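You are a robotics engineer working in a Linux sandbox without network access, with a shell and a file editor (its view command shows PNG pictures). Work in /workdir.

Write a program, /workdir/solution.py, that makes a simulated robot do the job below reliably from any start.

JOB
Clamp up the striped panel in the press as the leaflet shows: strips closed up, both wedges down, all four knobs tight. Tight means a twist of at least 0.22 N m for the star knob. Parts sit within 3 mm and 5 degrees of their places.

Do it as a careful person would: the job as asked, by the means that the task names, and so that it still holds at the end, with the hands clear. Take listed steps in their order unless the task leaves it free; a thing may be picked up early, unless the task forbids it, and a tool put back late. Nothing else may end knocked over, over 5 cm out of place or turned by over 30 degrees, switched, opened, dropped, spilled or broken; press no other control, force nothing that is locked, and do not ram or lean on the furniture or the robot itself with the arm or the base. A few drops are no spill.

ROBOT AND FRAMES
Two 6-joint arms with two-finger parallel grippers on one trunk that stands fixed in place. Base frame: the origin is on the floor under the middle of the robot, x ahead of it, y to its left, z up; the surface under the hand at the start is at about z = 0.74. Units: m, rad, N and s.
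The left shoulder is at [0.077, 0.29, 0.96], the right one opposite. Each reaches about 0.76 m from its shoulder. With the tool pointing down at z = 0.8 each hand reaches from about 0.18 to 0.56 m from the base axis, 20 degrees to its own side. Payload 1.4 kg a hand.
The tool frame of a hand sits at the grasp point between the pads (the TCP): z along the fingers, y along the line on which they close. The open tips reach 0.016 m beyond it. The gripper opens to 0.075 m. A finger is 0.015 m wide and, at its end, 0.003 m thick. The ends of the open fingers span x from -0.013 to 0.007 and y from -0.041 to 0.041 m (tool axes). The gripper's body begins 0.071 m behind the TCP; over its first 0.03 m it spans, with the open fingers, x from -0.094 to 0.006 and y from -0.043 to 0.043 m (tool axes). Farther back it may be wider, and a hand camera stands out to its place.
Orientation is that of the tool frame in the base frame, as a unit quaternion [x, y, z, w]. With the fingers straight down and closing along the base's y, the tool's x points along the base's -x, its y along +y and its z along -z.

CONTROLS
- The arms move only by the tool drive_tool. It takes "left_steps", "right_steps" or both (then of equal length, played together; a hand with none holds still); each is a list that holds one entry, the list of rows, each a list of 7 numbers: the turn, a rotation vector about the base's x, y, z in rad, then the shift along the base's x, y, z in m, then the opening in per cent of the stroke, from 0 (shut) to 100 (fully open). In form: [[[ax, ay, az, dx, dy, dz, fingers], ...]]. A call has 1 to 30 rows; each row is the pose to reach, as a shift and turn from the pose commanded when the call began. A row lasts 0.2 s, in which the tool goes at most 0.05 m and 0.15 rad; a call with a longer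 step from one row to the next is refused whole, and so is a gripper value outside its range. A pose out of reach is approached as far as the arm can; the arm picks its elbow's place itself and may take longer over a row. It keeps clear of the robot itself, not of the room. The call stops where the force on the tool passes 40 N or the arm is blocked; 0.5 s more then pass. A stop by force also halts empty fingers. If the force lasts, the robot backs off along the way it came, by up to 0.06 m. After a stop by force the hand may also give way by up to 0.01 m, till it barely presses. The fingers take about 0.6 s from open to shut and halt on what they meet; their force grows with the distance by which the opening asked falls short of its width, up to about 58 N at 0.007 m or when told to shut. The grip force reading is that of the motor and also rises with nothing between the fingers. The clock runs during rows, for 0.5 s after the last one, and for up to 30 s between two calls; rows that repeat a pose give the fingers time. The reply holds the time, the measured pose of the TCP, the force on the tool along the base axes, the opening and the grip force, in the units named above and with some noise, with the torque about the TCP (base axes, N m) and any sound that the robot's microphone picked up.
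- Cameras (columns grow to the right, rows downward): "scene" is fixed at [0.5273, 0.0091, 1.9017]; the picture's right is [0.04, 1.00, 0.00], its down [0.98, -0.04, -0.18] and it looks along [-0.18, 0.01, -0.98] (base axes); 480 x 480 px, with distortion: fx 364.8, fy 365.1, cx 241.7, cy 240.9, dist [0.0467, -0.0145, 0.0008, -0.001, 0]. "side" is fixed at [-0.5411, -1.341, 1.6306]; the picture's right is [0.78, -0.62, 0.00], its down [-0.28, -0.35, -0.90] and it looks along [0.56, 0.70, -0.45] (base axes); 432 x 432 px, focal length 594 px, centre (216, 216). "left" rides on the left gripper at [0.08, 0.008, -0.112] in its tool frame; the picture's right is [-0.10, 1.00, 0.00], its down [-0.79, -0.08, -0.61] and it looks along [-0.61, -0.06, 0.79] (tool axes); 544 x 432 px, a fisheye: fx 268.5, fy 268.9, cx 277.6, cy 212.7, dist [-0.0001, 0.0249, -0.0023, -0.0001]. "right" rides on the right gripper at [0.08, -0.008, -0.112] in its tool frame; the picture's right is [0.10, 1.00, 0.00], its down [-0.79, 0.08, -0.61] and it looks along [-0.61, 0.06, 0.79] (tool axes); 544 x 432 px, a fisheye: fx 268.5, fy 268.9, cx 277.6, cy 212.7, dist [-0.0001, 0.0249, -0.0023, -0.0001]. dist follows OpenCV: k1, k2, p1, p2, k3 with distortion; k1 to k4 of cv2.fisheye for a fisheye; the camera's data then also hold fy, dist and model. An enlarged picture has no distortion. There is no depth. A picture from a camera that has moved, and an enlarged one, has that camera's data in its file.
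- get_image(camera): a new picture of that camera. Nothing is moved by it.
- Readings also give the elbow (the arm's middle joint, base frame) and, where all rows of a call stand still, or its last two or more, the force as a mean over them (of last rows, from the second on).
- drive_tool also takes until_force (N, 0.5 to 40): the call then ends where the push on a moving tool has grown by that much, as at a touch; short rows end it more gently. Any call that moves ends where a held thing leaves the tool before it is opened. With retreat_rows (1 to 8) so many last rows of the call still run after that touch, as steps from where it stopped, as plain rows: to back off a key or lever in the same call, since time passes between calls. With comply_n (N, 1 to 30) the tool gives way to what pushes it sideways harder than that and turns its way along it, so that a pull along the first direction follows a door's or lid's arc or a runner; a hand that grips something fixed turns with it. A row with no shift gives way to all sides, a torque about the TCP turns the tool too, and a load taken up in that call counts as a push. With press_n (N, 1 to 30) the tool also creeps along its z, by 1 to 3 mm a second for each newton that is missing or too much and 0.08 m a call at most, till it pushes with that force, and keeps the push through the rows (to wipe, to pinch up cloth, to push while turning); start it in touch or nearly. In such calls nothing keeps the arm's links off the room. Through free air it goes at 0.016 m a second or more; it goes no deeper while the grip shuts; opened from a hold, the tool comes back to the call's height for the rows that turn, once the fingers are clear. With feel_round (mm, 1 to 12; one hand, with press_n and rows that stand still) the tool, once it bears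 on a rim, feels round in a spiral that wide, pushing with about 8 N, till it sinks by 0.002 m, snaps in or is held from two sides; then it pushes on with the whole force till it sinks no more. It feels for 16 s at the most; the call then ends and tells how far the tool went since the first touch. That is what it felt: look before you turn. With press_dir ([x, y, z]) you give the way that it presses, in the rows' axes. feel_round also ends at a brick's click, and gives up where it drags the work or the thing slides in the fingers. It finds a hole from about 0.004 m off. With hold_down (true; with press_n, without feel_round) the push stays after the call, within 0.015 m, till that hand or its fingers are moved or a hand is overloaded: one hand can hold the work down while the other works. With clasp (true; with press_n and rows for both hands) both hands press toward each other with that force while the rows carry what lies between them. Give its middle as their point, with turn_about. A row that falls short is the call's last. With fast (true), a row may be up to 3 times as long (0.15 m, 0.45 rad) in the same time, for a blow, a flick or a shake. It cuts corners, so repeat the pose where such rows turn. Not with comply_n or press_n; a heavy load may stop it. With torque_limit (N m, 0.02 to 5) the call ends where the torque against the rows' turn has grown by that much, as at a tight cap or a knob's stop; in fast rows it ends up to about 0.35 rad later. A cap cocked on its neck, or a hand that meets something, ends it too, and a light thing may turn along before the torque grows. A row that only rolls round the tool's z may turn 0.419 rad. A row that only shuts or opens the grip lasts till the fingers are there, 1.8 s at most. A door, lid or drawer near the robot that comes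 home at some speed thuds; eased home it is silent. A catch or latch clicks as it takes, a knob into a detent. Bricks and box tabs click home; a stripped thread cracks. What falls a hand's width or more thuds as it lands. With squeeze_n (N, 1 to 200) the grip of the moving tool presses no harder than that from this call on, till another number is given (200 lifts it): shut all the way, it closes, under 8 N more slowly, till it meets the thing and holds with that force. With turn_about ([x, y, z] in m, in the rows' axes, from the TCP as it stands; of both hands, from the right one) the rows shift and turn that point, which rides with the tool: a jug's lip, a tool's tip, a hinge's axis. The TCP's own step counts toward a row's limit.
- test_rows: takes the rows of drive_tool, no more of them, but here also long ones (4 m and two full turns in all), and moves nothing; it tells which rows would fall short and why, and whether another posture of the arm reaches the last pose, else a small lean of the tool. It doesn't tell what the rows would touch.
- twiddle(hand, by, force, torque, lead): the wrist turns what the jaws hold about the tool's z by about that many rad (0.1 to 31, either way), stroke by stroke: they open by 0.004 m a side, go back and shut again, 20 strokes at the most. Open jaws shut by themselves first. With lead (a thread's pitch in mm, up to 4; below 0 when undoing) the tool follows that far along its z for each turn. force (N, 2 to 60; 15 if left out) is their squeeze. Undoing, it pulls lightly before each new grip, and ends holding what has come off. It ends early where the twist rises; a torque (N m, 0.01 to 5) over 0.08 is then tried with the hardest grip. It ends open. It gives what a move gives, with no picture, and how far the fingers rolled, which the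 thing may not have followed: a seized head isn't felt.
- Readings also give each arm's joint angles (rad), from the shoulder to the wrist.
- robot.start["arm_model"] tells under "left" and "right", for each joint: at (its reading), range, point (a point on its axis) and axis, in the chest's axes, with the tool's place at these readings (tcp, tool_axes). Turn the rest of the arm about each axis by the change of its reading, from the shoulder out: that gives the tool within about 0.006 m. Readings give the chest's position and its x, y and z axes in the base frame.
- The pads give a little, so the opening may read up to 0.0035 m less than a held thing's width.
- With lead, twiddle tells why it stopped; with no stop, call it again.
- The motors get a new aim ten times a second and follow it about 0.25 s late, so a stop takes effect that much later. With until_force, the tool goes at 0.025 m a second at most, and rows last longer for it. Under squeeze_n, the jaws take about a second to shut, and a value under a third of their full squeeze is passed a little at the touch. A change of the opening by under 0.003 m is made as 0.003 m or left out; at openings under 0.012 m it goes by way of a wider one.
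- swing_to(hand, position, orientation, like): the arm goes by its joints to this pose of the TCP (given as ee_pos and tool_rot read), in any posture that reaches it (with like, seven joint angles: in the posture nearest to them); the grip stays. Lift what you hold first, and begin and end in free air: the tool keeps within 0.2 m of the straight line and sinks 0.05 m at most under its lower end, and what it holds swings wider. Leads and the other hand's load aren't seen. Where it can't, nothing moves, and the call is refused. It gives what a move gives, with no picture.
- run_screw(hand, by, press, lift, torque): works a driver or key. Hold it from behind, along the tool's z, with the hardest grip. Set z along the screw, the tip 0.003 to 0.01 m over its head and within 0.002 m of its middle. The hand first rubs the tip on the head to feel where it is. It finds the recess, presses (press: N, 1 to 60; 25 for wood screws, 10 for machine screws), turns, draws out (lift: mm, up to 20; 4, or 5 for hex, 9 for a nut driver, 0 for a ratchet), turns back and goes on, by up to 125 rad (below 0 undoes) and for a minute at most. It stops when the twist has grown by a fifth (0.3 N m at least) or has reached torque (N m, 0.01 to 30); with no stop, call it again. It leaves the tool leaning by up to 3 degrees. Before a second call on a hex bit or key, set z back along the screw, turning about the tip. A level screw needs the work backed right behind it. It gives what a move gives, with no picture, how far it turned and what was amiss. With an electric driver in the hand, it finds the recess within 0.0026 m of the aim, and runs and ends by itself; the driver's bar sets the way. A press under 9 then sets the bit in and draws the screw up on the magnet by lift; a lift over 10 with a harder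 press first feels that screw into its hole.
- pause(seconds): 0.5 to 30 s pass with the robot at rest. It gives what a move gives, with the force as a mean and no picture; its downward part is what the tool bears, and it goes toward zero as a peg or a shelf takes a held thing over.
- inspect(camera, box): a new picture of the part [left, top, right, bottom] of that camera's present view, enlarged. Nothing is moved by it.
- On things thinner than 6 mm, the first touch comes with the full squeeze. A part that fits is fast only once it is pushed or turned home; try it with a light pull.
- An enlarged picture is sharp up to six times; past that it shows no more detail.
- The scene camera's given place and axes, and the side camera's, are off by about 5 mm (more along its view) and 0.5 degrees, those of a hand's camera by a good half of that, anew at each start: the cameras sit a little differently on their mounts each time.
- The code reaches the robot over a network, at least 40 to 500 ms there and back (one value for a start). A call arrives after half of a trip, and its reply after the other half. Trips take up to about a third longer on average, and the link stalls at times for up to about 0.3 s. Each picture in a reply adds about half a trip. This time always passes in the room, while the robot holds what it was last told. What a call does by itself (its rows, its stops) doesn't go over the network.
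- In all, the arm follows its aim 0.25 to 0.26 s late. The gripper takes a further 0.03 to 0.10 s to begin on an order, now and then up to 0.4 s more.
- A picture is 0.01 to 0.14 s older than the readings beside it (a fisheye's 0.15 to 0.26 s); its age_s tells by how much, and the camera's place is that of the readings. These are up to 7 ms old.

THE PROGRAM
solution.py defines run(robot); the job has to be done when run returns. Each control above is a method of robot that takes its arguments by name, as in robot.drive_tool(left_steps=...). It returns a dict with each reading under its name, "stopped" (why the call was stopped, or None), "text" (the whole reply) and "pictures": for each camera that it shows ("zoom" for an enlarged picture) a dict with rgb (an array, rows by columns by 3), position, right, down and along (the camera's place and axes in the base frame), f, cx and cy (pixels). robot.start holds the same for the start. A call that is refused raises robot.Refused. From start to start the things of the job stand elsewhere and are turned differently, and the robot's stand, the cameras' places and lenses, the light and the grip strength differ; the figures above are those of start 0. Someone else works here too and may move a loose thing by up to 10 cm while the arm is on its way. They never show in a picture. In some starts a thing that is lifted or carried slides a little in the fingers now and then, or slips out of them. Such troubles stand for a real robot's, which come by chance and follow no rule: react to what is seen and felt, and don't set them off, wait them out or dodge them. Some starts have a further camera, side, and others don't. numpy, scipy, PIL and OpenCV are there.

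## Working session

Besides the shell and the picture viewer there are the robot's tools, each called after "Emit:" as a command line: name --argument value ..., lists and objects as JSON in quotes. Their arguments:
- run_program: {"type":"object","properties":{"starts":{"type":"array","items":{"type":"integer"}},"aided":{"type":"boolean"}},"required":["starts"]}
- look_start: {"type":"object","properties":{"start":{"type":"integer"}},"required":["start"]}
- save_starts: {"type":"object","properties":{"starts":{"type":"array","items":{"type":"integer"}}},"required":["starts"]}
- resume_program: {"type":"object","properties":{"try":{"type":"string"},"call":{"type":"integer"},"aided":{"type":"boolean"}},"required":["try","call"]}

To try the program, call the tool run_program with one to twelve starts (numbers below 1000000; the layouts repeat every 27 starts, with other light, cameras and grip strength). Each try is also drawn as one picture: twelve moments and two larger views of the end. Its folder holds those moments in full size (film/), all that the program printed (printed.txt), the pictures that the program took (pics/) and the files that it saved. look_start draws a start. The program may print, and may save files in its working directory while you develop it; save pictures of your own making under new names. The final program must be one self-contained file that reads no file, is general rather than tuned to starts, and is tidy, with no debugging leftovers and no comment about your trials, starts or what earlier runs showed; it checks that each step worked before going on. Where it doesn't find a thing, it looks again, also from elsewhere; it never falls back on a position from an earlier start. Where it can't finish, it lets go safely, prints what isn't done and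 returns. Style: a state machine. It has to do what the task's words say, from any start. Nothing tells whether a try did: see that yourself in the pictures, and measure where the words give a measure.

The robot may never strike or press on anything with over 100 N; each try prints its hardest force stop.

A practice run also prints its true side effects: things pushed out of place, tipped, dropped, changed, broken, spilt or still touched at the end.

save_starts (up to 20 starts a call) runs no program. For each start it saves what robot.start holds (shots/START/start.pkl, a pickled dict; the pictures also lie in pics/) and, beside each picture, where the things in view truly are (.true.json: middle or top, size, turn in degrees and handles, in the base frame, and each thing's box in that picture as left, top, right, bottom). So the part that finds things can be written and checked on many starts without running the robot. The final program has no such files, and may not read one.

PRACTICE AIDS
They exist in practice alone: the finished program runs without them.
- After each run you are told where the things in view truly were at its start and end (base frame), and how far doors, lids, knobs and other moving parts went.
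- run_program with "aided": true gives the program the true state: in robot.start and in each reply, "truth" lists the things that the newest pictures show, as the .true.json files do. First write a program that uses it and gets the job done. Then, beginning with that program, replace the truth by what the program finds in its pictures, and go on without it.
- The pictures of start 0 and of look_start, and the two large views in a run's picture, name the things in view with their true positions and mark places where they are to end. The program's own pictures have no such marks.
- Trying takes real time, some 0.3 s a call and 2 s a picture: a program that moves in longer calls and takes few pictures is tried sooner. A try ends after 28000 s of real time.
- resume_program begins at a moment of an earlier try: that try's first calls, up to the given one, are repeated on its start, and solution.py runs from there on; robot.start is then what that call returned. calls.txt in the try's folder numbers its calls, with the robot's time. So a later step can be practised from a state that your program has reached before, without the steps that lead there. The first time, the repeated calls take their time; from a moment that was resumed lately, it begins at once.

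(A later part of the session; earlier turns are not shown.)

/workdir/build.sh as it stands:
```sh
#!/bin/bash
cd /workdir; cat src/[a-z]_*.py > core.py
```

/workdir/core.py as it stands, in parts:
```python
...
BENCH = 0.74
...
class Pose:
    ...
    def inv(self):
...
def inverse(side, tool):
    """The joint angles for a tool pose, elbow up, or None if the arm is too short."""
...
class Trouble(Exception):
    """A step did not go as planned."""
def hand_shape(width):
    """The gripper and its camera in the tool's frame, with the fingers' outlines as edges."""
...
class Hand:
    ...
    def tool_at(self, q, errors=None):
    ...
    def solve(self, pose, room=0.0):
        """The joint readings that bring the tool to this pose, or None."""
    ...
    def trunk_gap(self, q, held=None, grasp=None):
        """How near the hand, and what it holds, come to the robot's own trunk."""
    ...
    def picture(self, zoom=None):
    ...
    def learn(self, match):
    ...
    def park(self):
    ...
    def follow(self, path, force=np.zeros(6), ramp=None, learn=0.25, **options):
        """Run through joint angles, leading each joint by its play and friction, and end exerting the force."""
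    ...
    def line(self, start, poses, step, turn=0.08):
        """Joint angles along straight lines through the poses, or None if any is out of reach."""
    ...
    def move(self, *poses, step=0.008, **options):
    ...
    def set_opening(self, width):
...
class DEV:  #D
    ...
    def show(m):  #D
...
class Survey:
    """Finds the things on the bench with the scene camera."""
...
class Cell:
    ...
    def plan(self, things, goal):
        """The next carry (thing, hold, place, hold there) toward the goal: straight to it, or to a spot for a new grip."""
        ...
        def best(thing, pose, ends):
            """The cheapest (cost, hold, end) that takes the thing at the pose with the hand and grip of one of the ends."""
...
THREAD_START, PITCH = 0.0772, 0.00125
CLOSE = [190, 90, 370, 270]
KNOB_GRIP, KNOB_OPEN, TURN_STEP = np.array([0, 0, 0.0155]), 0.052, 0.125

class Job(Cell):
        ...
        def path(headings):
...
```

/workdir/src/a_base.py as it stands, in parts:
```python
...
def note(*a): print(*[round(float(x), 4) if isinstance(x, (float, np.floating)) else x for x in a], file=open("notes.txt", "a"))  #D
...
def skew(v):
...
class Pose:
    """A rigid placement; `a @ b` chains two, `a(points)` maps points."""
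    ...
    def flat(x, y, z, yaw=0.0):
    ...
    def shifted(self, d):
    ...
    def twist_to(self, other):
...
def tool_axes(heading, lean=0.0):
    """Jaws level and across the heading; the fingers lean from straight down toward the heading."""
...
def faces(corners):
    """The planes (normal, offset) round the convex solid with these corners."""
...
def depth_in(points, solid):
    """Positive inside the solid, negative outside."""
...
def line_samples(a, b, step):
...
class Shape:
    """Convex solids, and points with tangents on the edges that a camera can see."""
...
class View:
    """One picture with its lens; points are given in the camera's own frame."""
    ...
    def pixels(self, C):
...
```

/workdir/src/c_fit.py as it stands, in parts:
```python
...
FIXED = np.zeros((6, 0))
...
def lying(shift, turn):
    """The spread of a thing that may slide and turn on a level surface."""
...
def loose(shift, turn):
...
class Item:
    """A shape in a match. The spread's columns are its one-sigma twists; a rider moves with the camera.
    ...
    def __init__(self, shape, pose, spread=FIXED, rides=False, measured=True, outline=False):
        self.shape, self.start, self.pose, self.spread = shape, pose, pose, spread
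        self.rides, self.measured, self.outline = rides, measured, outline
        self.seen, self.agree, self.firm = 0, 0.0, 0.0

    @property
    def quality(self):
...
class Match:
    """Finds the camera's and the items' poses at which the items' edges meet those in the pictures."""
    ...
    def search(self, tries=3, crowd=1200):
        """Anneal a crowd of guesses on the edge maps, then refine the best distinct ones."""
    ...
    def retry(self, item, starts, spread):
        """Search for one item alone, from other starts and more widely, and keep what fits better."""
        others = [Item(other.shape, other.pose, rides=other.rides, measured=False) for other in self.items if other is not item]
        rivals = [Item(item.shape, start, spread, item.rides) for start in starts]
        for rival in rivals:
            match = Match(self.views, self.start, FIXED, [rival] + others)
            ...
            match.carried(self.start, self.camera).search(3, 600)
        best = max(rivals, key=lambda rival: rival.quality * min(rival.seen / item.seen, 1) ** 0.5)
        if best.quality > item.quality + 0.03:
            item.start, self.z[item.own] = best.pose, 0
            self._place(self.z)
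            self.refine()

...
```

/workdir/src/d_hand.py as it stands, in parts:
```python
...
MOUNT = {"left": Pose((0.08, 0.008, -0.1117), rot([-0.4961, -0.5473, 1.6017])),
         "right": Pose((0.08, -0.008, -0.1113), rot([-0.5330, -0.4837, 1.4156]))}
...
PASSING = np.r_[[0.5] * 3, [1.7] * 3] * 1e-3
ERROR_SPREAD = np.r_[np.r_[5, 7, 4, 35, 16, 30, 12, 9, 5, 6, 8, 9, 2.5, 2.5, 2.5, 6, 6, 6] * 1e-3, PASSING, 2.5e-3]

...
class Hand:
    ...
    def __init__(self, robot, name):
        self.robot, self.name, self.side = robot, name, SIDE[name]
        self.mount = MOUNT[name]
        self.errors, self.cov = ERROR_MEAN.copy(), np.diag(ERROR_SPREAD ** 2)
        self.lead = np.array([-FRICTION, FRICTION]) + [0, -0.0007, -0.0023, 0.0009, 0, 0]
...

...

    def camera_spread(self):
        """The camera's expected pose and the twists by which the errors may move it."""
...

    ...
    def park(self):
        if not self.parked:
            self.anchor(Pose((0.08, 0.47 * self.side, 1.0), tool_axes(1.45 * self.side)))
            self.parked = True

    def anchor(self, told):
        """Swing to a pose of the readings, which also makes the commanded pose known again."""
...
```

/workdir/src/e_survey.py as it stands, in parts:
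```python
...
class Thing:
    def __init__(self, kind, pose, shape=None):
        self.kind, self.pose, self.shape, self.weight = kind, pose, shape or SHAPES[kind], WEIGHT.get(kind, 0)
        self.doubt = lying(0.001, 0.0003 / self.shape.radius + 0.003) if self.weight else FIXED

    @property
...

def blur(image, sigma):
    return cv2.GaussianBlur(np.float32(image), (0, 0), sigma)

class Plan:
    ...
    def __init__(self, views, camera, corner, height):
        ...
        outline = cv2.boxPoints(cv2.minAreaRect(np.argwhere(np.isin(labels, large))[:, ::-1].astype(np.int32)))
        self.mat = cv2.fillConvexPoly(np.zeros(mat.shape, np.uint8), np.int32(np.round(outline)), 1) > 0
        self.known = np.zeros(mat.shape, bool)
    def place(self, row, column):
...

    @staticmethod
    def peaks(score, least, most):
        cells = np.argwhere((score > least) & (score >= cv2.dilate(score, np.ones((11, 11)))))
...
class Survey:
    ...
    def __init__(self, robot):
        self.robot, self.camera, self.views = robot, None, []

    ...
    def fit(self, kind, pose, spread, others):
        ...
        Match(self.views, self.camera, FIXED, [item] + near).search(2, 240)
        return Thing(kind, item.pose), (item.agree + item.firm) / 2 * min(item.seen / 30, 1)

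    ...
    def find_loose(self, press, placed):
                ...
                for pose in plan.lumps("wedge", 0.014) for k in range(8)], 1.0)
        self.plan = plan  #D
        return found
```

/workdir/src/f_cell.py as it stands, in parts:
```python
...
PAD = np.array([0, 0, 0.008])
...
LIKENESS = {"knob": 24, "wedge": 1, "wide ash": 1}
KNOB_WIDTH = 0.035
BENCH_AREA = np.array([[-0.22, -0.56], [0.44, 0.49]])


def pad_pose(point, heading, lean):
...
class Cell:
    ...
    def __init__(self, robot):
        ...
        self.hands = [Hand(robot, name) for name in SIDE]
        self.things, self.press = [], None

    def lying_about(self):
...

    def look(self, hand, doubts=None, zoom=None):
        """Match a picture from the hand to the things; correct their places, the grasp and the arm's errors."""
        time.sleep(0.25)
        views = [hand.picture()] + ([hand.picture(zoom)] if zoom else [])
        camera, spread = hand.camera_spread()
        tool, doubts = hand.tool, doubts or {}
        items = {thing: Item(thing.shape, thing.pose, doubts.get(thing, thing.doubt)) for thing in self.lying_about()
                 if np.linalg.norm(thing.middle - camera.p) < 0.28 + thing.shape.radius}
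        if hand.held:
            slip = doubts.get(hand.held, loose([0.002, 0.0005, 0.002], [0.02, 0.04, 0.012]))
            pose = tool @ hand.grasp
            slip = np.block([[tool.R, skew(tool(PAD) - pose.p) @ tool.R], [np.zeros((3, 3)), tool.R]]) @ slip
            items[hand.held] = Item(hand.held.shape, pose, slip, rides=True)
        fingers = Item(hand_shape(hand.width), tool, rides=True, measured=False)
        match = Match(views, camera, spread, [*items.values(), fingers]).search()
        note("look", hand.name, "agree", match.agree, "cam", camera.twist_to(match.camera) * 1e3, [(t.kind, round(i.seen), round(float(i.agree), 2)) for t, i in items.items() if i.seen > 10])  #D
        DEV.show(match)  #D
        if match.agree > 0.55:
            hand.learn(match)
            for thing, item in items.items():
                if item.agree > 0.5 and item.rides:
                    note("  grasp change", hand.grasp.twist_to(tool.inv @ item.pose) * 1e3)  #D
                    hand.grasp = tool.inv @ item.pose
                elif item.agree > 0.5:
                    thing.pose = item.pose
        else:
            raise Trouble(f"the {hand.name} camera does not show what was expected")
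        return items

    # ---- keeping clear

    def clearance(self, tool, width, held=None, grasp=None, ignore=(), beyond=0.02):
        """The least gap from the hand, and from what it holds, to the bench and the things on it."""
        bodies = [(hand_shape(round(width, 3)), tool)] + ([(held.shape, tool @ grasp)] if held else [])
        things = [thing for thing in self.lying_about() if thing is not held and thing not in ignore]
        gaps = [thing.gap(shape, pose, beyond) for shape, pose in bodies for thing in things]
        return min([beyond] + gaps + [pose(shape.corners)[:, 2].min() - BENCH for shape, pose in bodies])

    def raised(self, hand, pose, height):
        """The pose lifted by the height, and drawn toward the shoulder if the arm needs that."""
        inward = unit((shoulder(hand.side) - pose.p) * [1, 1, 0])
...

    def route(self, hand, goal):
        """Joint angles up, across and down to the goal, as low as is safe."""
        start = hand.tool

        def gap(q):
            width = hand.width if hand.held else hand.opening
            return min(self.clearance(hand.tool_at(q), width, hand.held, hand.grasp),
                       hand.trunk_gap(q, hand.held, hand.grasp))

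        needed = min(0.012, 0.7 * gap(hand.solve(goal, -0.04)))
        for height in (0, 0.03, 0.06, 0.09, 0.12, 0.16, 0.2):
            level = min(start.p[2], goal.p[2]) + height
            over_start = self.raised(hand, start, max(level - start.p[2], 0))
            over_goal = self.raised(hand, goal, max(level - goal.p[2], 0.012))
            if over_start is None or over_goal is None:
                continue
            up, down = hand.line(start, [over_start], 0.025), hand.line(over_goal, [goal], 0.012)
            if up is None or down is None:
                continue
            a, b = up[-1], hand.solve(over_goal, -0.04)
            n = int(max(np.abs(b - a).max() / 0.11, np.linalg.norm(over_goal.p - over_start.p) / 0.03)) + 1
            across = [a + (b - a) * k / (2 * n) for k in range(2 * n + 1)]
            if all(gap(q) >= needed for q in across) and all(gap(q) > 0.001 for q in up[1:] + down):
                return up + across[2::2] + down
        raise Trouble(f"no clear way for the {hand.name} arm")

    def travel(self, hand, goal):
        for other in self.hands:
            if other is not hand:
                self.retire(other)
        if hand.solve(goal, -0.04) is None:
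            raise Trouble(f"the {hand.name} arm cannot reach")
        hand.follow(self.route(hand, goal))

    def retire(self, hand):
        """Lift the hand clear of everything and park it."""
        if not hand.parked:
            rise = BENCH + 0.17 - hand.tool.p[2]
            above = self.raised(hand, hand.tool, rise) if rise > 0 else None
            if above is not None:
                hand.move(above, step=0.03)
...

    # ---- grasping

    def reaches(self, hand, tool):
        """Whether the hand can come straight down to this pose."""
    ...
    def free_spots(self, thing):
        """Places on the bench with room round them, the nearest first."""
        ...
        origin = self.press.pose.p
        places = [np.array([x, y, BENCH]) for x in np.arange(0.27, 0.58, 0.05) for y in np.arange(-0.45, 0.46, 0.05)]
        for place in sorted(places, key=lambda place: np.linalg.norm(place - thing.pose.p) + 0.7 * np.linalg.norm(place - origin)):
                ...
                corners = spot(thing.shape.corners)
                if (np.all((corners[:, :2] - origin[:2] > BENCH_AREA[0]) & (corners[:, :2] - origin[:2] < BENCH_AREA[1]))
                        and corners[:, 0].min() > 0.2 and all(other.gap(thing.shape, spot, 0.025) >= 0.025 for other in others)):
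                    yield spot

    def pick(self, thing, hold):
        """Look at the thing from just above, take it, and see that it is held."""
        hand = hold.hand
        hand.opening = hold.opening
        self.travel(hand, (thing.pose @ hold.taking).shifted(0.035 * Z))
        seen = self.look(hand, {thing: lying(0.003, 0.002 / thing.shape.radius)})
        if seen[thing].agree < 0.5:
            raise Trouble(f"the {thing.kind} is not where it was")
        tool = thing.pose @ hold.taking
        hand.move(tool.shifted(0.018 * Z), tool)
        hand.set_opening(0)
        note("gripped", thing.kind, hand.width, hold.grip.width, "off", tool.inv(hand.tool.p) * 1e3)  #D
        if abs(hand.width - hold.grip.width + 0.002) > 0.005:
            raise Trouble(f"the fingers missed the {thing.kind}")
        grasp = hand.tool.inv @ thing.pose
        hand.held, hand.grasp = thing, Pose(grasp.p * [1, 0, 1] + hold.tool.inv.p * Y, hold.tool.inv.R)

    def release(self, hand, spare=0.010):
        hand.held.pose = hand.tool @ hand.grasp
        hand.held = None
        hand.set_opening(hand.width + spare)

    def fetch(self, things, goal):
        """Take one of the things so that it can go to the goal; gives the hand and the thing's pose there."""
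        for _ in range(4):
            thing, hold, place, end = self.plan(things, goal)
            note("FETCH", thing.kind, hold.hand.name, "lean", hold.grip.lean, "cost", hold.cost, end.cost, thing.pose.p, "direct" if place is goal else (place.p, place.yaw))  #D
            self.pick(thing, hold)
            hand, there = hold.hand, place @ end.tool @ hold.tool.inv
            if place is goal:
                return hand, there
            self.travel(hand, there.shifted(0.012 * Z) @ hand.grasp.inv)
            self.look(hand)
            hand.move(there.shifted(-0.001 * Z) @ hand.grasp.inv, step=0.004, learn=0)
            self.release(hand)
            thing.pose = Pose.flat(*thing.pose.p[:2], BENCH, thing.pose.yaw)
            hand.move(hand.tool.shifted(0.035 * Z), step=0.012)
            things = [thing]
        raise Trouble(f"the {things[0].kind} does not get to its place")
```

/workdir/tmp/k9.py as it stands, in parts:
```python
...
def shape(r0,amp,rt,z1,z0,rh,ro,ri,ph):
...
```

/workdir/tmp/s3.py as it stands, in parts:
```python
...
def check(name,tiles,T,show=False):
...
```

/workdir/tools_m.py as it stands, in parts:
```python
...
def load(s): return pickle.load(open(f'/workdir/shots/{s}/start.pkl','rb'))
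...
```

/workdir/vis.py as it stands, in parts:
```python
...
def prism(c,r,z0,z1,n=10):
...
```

```bash
cd /workdir; python - <<'E'
s=open('src/c_fit.py').read()
a=s.index("        others = [Item(other.shape, other.pose, rides"); b=s.index("        best = max(rivals")
s=s[:a]+'''        others = [Item(other.shape, item.frame @ other.local, measured=False) for other in self.items if other is not item]
        rivals = [Item(item.shape, start, spread) for start in starts]
        for rival in rivals:
            Match(self.views, item.frame, FIXED, [rival] + others).search(3, 720)
'''+s[b:]
s=s.replace("min(rival.seen / item.seen, 1) ** 0.5)\n        if best.quality > item.quality + 0.03:","min(2 * rival.seen / item.seen, 1))\n        if best.quality > item.quality + 0.03 and 2 * best.seen > item.seen:")
open('src/c_fit.py','w').write(s)

s=open('src/d_hand.py').read()
s=s.replace("12, 9, 5, 6, 8, 9, 2.5","15, 13, 6, 7, 9, 12, 2.5")
s=s.replace('''        self.mount = MOUNT[name]
''','''        self.mount, self.lens = MOUNT[name], View(robot.start["pictures"][name])
        self.rest = Pose((0.08, 0.47 * self.side, 1.0), tool_axes(1.45 * self.side))
''')
s=s.replace("self.anchor(Pose((0.08, 0.47 * self.side, 1.0), tool_axes(1.45 * self.side)))","self.anchor(self.rest)")
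s=s.replace('''    def camera_spread(self):''','''    def box_round(self, point, size):
        """The part of the camera's view, so many pixels wide, that shows the point."""
        middle = np.clip(self.lens.pixels((self.tool @ self.mount).inv(point)), size / 2, self.lens.size - size / 2)
        return [int(a) for a in (*(middle - size / 2), *(middle + size / 2))]

    def camera_spread(self):''')
open('src/d_hand.py','w').write(s)

s=open('src/e_survey.py').read()
s=s.replace('''        self.doubt = lying(0.001, 0.0003 / self.shape.radius + 0.003) if self.weight else FIXED
''','''        self.sighted = self.oriented = False

    @property
    def doubt(self):
        """How far off its pose may be; less once a hand's camera has sighted it."""
        return lying(0.001, 0.0003 / self.shape.radius + 0.003) * (1 if self.sighted else 2.5) if self.weight else FIXED
''')
s=s.replace('''        return Thing(kind, item.pose), (item.agree + item.firm) / 2 * min(item.seen / 30, 1)''','''        return Thing(kind, item.pose), item.quality * min(item.seen / 30, 1)''')
s=s.replace('''        self.mat = cv2.fillConvexPoly(''','''        self.outline = self.place(*outline.T[::-1])
        self.mat = cv2.fillConvexPoly(''')
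s=s.replace('''    @staticmethod
    def peaks(''','''    def strangers(self):
        """The outlines of whatever lies on the mat and is not yet known."""
        free = cv2.erode(np.uint8(self.mat & ~self.known), np.ones((7, 7)), borderValue=1)
        blobs = cv2.morphologyEx(np.uint8(self.tones["any"] > 0.5) * free, cv2.MORPH_OPEN, np.ones((5, 5)))
        return [self.place(*cv2.convexHull(contour)[:, 0].T[::-1])
                for contour in cv2.findContours(blobs, cv2.RETR_EXTERNAL, cv2.CHAIN_APPROX_SIMPLE)[0] if cv2.contourArea(contour) > 40]

    @staticmethod
    def peaks(''')
s=s.replace('''        self.plan = plan  #D
        return found''','''        self.plan = plan  #D
        self.mat = faces(np.r_[plan.outline - Z, plan.outline + Z])
        return found + [Thing("stranger", Pose(), prism(outline, 0.12)) for outline in plan.strangers()]''')
s=s.replace("self.robot, self.camera, self.views = robot, None, []","self.robot, self.camera, self.views, self.mat = robot, None, [], None")
s=s.replace('''def blur(image''','''def prism(outline, height):
    """An upright solid on the bench over the outline."""
    foot = outline * [1, 1, 0] + BENCH * Z
    return Shape(curves=[line_samples(a + height * Z, b + height * Z, 0.01) for a, b in zip(foot, np.roll(foot, 1, 0))],
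                 solids=[np.r_[foot, foot + height * Z]])


def blur(image''')
open('src/e_survey.py','w').write(s)
E
./build.sh; cat > tmp/s8.py <<'E'
import sys; sys.path.insert(0,'/workdir/tmp')
from s3 import *
for s in eval(sys.argv[1]):
    try: L=pickle.load(open(f'/workdir/runs/008_start{s}/log.pkl','rb')); tiles,T=L['tiles'],L['truth']
    except Exception: continue
    S,F=check(s,tiles,T)
    print([(np.round(t.shape.low[:2],2).tolist(),np.round(t.shape.high[:2],2).tolist()) for t in F if t.kind=='stranger'],np.round(S.plan.outline[:,:2],2).tolist())
E
python tmp/s8.py "(16,14,2)" > tmp/o1 & python tmp/s8.py "(23,5,18)" > tmp/o2; wait; cat tmp/o1 tmp/o2
```

```text
16 na2.0 wa2.0 b1.9 nw1.9 b1.9 ww1.9 na1.9 nw1.8 wa1.8 k1.7 k1.7 k1.6[!knob 2mm -10] k1.2 w1.9 w1.9  ['leaflet', 'stranger', 'stranger', 'stranger'] 9s
[([0.9, -0.73], [0.99, -0.6]), ([0.54, -0.73], [0.7, -0.65]), ([0.39, -0.73], [0.51, -0.64])] [[0.35, -0.73], [0.35, 0.41], [0.99, 0.42], [0.99, -0.73]]
14 ww1.9 na1.9 nw1.9 b1.8 na1.8 wa1.8 b1.8 wa1.7 nw1.5 k1.6[!knob 1mm 20] k1.6 k1.5 k1.3 w1.9 w1.7  ['leaflet', 'stranger', 'stranger', 'stranger'] 9s
[([0.92, -0.57], [0.98, -0.51]), ([0.53, -0.57], [0.69, -0.5]), ([0.39, -0.57], [0.49, -0.49])] [[0.99, -0.58], [0.34, -0.57], [0.35, 0.57], [0.99, 0.56]]
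2 nw1.9 wa1.9 b1.8 ww1.8 b1.8 wa1.7 na1.7 na1.6 nw1.4 k1.6 k1.6 k1.6 k1.5[!knob 2mm -13] w1.9 w1.8  ['leaflet', 'stranger', 'stranger', 'stranger'] 9s
[([0.75, -0.69], [0.84, -0.53]), ([0.38, -0.69], [0.54, -0.62]), ([0.22, -0.69], [0.34, -0.61])] [[0.2, -0.69], [0.2, 0.45], [0.84, 0.45], [0.84, -0.69]]
23 b2.0 ww1.9 nw1.9 na1.9 b1.9 nw1.9 wa1.9 wa1.8 na1.7 k1.7 k1.7 k1.7 k1.4[!knob 1mm 26] w1.9 w1.8  ['leaflet', 'stranger', 'stranger'] 9s
[([0.39, -0.62], [0.54, -0.54]), ([0.21, -0.62], [0.35, -0.54])] [[0.85, -0.62], [0.21, -0.62], [0.21, 0.52], [0.86, 0.52]]
5 b1.9 na1.9 ww1.9 wa1.9 na1.8 b1.8 nw1.8 wa1.8 nw1.8 k1.7[!knob 2mm -8] k1.6 k1.6[!knob 2mm -20] k1.3 w1.8 w1.7  ['leaflet', 'stranger', 'stranger', 'stranger'] 9s
[([0.44, -0.73], [0.6, -0.65]), ([0.3, -0.73], [0.4, -0.65]), ([0.26, -0.63], [0.32, -0.53])] [[0.25, -0.73], [0.25, 0.41], [0.89, 0.41], [0.9, -0.73]]
18 na2.0 nw2.0 b1.9 nw1.9 ww1.9 na1.8 wa1.8 b1.7 wa1.6 k1.7 k1.7 k1.6 k1.6[!knob 2mm 15] w1.9 w1.7  ['leaflet', 'stranger', 'stranger', 'stranger'] 9s
[([0.42, -0.58], [0.58, -0.5]), ([0.28, -0.58], [0.39, -0.5]), ([0.24, 0.45], [0.27, 0.5])] [[0.88, -0.58], [0.23, -0.58], [0.24, 0.57], [0.88, 0.56]]
```

```bash
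cd /workdir; python - <<'E'
s=open('src/f_cell.py').read()
s=s.replace("BENCH_AREA = np.array([[-0.22, -0.56], [0.44, 0.49]])\n","CLOSE = [190, 90, 370, 270]\n")
s=s.replace('''        self.things, self.press = [], None
''','''        self.survey, self.things, self.press = Survey(robot), [], None
''')
a=s.index("    def look(self"); b=s.index("    # ---- keeping clear")
s=s[:a]+'''    def look(self, hand, doubts=None, zoom=None):
        """Match a picture from the hand to the things; correct their places, the grasp and the arm's errors.

        The things named in the doubts, and the held one, are searched for more widely if they fit poorly.
        """
        time.sleep(0.25)
        views = [hand.picture()] + ([hand.picture(zoom)] if zoom else [])
        camera, spread = hand.camera_spread()
        tool, doubts = hand.tool, dict(doubts or {})
        items = {thing: Item(thing.shape, thing.pose, doubts.get(thing, thing.doubt), measured=thing.kind in MEASURED)
                 for thing in self.lying_about() if np.linalg.norm(thing.middle - camera.p) < 0.28 + thing.shape.radius}
        if hand.held:
            pose = tool @ hand.grasp
            slip = np.block([[tool.R, skew(tool(PAD) - pose.p) @ tool.R], [np.zeros((3, 3)), tool.R]])
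            doubts[hand.held] = slip @ doubts.get(hand.held, SLIP)
            items[hand.held] = Item(hand.held.shape, pose, doubts[hand.held], rides=True)
        fingers = Item(hand_shape(hand.width), tool, rides=True, measured=False)
        match = Match(views, camera, spread, [*items.values(), fingers]).search()
        for thing, doubt in doubts.items():
            item = items[thing]
            if thing.kind == "wedge" and not thing.oriented and item.seen > 10:
                match.retry(item, [item.pose @ Pose.flat(0, 0, 0, k * np.pi / 2) for k in (1, 2, 3)], doubt * 0.5)
            if item.quality < 0.6 and item.seen > 10:
                note("  retry", thing.kind, item.agree, item.firm)  #D
                match.retry(item, [item.start], doubt * 2.5)
        note("look", hand.name, "agree", match.agree, "cam", camera.twist_to(match.camera) * 1e3, [(t.kind, round(i.seen), round(float(i.agree), 2), round(float(i.firm), 2)) for t, i in items.items() if i.seen > 10])  #D
        DEV.show(match)  #D
        steady = [item for thing, item in items.items() if not item.rides and item.seen > 10]
        if sum(item.seen * (item.agree - 0.5) for item in steady) < 0:
            raise Trouble(f"the {hand.name} camera does not show what was expected")
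        hand.learn(match)
        for thing, item in items.items():
            item.found = item.seen > 10 and item.quality > 0.42
            if item.found and item.rides:
                note("  grasp change", hand.grasp.twist_to(tool.inv @ item.pose) * 1e3)  #D
                hand.grasp = tool.inv @ item.pose
            elif item.found:
                thing.pose, thing.sighted = item.pose, thing.sighted or item.seen > 50
        if hand.held and not items[hand.held].found:
            raise Trouble(f"the {hand.held.kind} is not seen in the fingers")
        return match, items

    def measure(self, hand, thing, doubt, zoom=None):
        """Look for the thing through the hand and correct its pose."""
        _, items = self.look(hand, {thing: doubt}, zoom)
        if not items[thing].found:
            raise Trouble(f"the {thing.kind} is not where it was expected")
        return items

'''+s[b:]
s=s.replace("KNOB_WIDTH = 0.035\n","KNOB_WIDTH = 0.035\nMEASURED = {\"press\", *WEIGHT}\nSLIP = loose([0.002, 0.0005, 0.002], [0.02, 0.04, 0.012])\n")

a=s.index("    def route(self"); b=s.index("    # ---- grasping")
s=s[:a]+'''    def route(self, hand, goal):
        """Joint angles up, across and down to the goal: well clear of everything, but for its two ends."""
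        start, width = hand.tool, hand.width if hand.held else hand.opening

        def gaps(q):
            return self.clearance(hand.tool_at(q), width, hand.held, hand.grasp), hand.trunk_gap(q, hand.held, hand.grasp)

        def safe(q):
            tool = hand.tool_at(q)
            away = min(np.linalg.norm((tool.p - end.p)[:2]) + 0.1 * np.linalg.norm(end.twist_to(tool)[3:]) for end in (start, goal))
            lowest = min(pose(shape.corners)[:, 2].min() for shape, pose in self.bodies(tool, width, hand.held, hand.grasp))
            gap, trunk = gaps(q)
            return gap >= min(0.018, needed + 0.15 * away) and trunk >= needed and lowest - BENCH >= min(0.052, away)

        needed = min(0.012, 0.7 * min(gaps(hand.solve(goal, -0.04))))
        least = min(0.001, min(gaps(hand.q)) - 0.001)
        for height in (0, 0.03, 0.06, 0.09, 0.12, 0.16, 0.2, 0.25):
            level = min(start.p[2], goal.p[2]) + height
            over_start = self.raised(hand, start, max(level - start.p[2], 0))
            over_goal = self.raised(hand, goal, max(level - goal.p[2], 0.012))
            if over_start is None or over_goal is None:
                continue
            up, down = hand.line(start, [over_start], 0.025), hand.line(over_goal, [goal], 0.012)
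            if up is None or down is None:
                continue
            a, b = up[-1], hand.solve(over_goal, -0.04)
            n = int(max(np.abs(b - a).max() / 0.11, np.linalg.norm(over_goal.p - over_start.p) / 0.03)) + 1
            across = [a + (b - a) * k / (2 * n) for k in range(2 * n + 1)]
            if all(map(safe, across)) and all(min(gaps(q)) > least for q in up[1:] + down):
                return up + across[2::2] + down
        raise Trouble(f"no clear way for the {hand.name} arm")

    def travel(self, hand, goal):
        for other in self.hands:
            if other is not hand:
                self.retire(other)
        if hand.solve(goal, -0.04) is None:
            raise Trouble(f"the {hand.name} arm cannot reach")
        hand.follow(self.route(hand, goal))

    def rise(self, hand, height, **options):
        above = self.raised(hand, hand.tool, height)
        if above is not None and height > 0:
            hand.move(above, **{"step": 0.012, **options})

    def retire(self, hand):
        """Lift the hand clear of everything and park it."""
        if not hand.parked:
            try:
                hand.follow(self.route(hand, hand.tool_at(inverse(hand.side, hand.rest))))
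            except Trouble:
                self.rise(hand, BENCH + 0.17 - hand.tool.p[2], step=0.03)
            hand.park()

'''+s[b:]
s=s.replace('''    def clearance(self, tool, width, held=None, grasp=None, ignore=(), beyond=0.02):
        """The least gap from the hand, and from what it holds, to the bench and the things on it."""
        bodies = [(hand_shape(round(width, 3)), tool)] + ([(held.shape, tool @ grasp)] if held else [])
''','''    @staticmethod
    def bodies(tool, width, held, grasp):
        return [(hand_shape(round(width, 3)), tool)] + ([(held.shape, tool @ grasp)] if held else [])

    def clearance(self, tool, width, held=None, grasp=None, ignore=(), beyond=0.02):
        """The least gap from the hand, and from what it holds, to the bench and the things on it."""
        bodies = self.bodies(tool, width, held, grasp)
''')
s=s.replace('''                if (np.all((corners[:, :2] - origin[:2] > BENCH_AREA[0]) & (corners[:, :2] - origin[:2] < BENCH_AREA[1]))
                        and corners[:, 0].min() > 0.2 and all(other.gap(thing.shape, spot, 0.025) >= 0.025 for other in others)):''',
'''                if (depth_in(corners, self.survey.mat).min() > 0.02 and corners[:, 0].min() > 0.2
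                        and all(other.gap(thing.shape, spot, 0.025) >= 0.025 for other in others)):''')
s=s.replace("np.arange(0.27, 0.58, 0.05)","np.arange(0.27, 0.63, 0.05)")
a=s.index("    def pick(self")
s=s[:a]+'''    def pick(self, thing, hold):
        """Look at the thing from just above and take it; false if it lies otherwise than the hold was planned for."""
        hand, planned = hold.hand, thing.pose
        hand.opening = hold.opening
        self.travel(hand, (planned @ hold.taking).shifted(0.035 * Z))
        items = self.measure(hand, thing, lying(0.003, 0.002 / thing.shape.radius))
        if thing.kind == "knob":
            thing.pose = Pose(thing.pose.p, planned.R)
        thing.oriented = thing.oriented or thing.kind == "wedge"
        note("pick", thing.kind, "seen off", planned.twist_to(thing.pose) * 1e3, round(items[thing].quality, 2))  #D
        tool = thing.pose @ hold.taking
        for other, item in items.items():
            if item.seen > 60 and item.agree < 0.25 and not other.doubted and other.gap(hand_shape(hand.width), tool, 0.08) < 0.08:
                raise Trouble(f"a {other.kind} has been moved")
        change = planned.twist_to(thing.pose)
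        if np.linalg.norm(change[:3]) > 0.01 or np.linalg.norm(change[3:]) > 0.3 or hand.solve(tool, -0.03) is None:
            return False
        hand.move(tool.shifted(0.018 * Z), tool)
        hand.set_opening(0)
        note("gripped", thing.kind, hand.width, hold.grip.width, "off", tool.inv(hand.tool.p) * 1e3)  #D
        if abs(hand.width - hold.grip.width + 0.0015) > (0.012 if hold.grip.rough else 0.0035):
            raise Trouble(f"the fingers missed the {thing.kind}")
        grasp = hand.tool.inv @ thing.pose
        hand.held, hand.grasp = thing, Pose(grasp.p * [1, 0, 1] + hold.tool.inv.p * Y, hold.tool.inv.R)
        return True

    def release(self, hand, spare=0.010):
        hand.held.pose = hand.tool @ hand.grasp
        hand.held = None
        hand.set_opening(hand.width + spare)

    def set_down(self, hand, spot, slip=SLIP):
        """Stand the held thing on the bench."""
        thing = hand.held
        self.travel(hand, spot.shifted(0.015 * Z) @ hand.grasp.inv)
        tool = hand.tool.shifted(-0.015 * Z)
        self.look(hand, {thing: slip})
        turned = tool @ hand.grasp
        spot = Pose.flat(*turned.p[:2], BENCH, turned.yaw)
        hand.move(*[spot.shifted(h * Z) @ hand.grasp.inv for h in (0.008, -0.001)], step=0.004, learn=0)
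        self.release(hand)
        thing.pose, thing.sighted = Pose.flat(*thing.pose.p[:2], BENCH, thing.pose.yaw), False
        self.rise(hand, 0.035)

    def put_aside(self, hand):
        """Stand the held thing on the nearest free spot that the hand can reach with it."""
        thing, turns = hand.held, LIKENESS.get(hand.held.kind, 2)
        thing.pose = hand.tool @ hand.grasp
        for spot in self.free_spots(thing):
            for place in (spot @ Pose.flat(0, 0, 0, 2 * np.pi * k / turns) for k in range(turns)):
                tool = place @ hand.grasp.inv
                if hand.solve(tool, 0.15) is not None and self.reaches(hand, tool) and self.clearance(tool, hand.width + 0.012) > 0.001:
                    return self.set_down(hand, place, 2 * SLIP)
        raise Trouble(f"no room to put the {thing.kind} down")

    def fetch(self, things, goal):
        """Take one of the things so that it can go to the goal; gives the hand and the thing's pose there."""
        for _ in range(8):
            thing, hold, place, end = self.plan(things, goal)
            note("FETCH", thing.kind, hold.hand.name, "lean", hold.grip.lean, "rough" * hold.grip.rough, "cost", hold.cost, end.cost, thing.pose.p, "direct" if place is goal else (place.p, place.yaw))  #D
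            if self.pick(thing, hold):
                there = place @ end.tool @ hold.tool.inv
                if place is goal:
                    return hold.hand, there
                turn = np.r_[0, 0, 0, 0.2 * hold.tool.R[2]] * hold.grip.rough
                self.set_down(hold.hand, there, np.c_[SLIP, turn])
                things = [thing]
        raise Trouble(f"the {things[0].kind} does not get to its place")
'''
open('src/f_cell.py','w').write(s)
s=open('src/c_fit.py').read()
s=s.replace("        self.seen, self.agree, self.firm = 0, 0.0, 0.0\n\n    @property","        self.seen, self.agree, self.firm, self.found = 0, 0.0, 0.0, False\n\n    @property")
open('src/c_fit.py','w').write(s)
E
```

```text
(no output)
```

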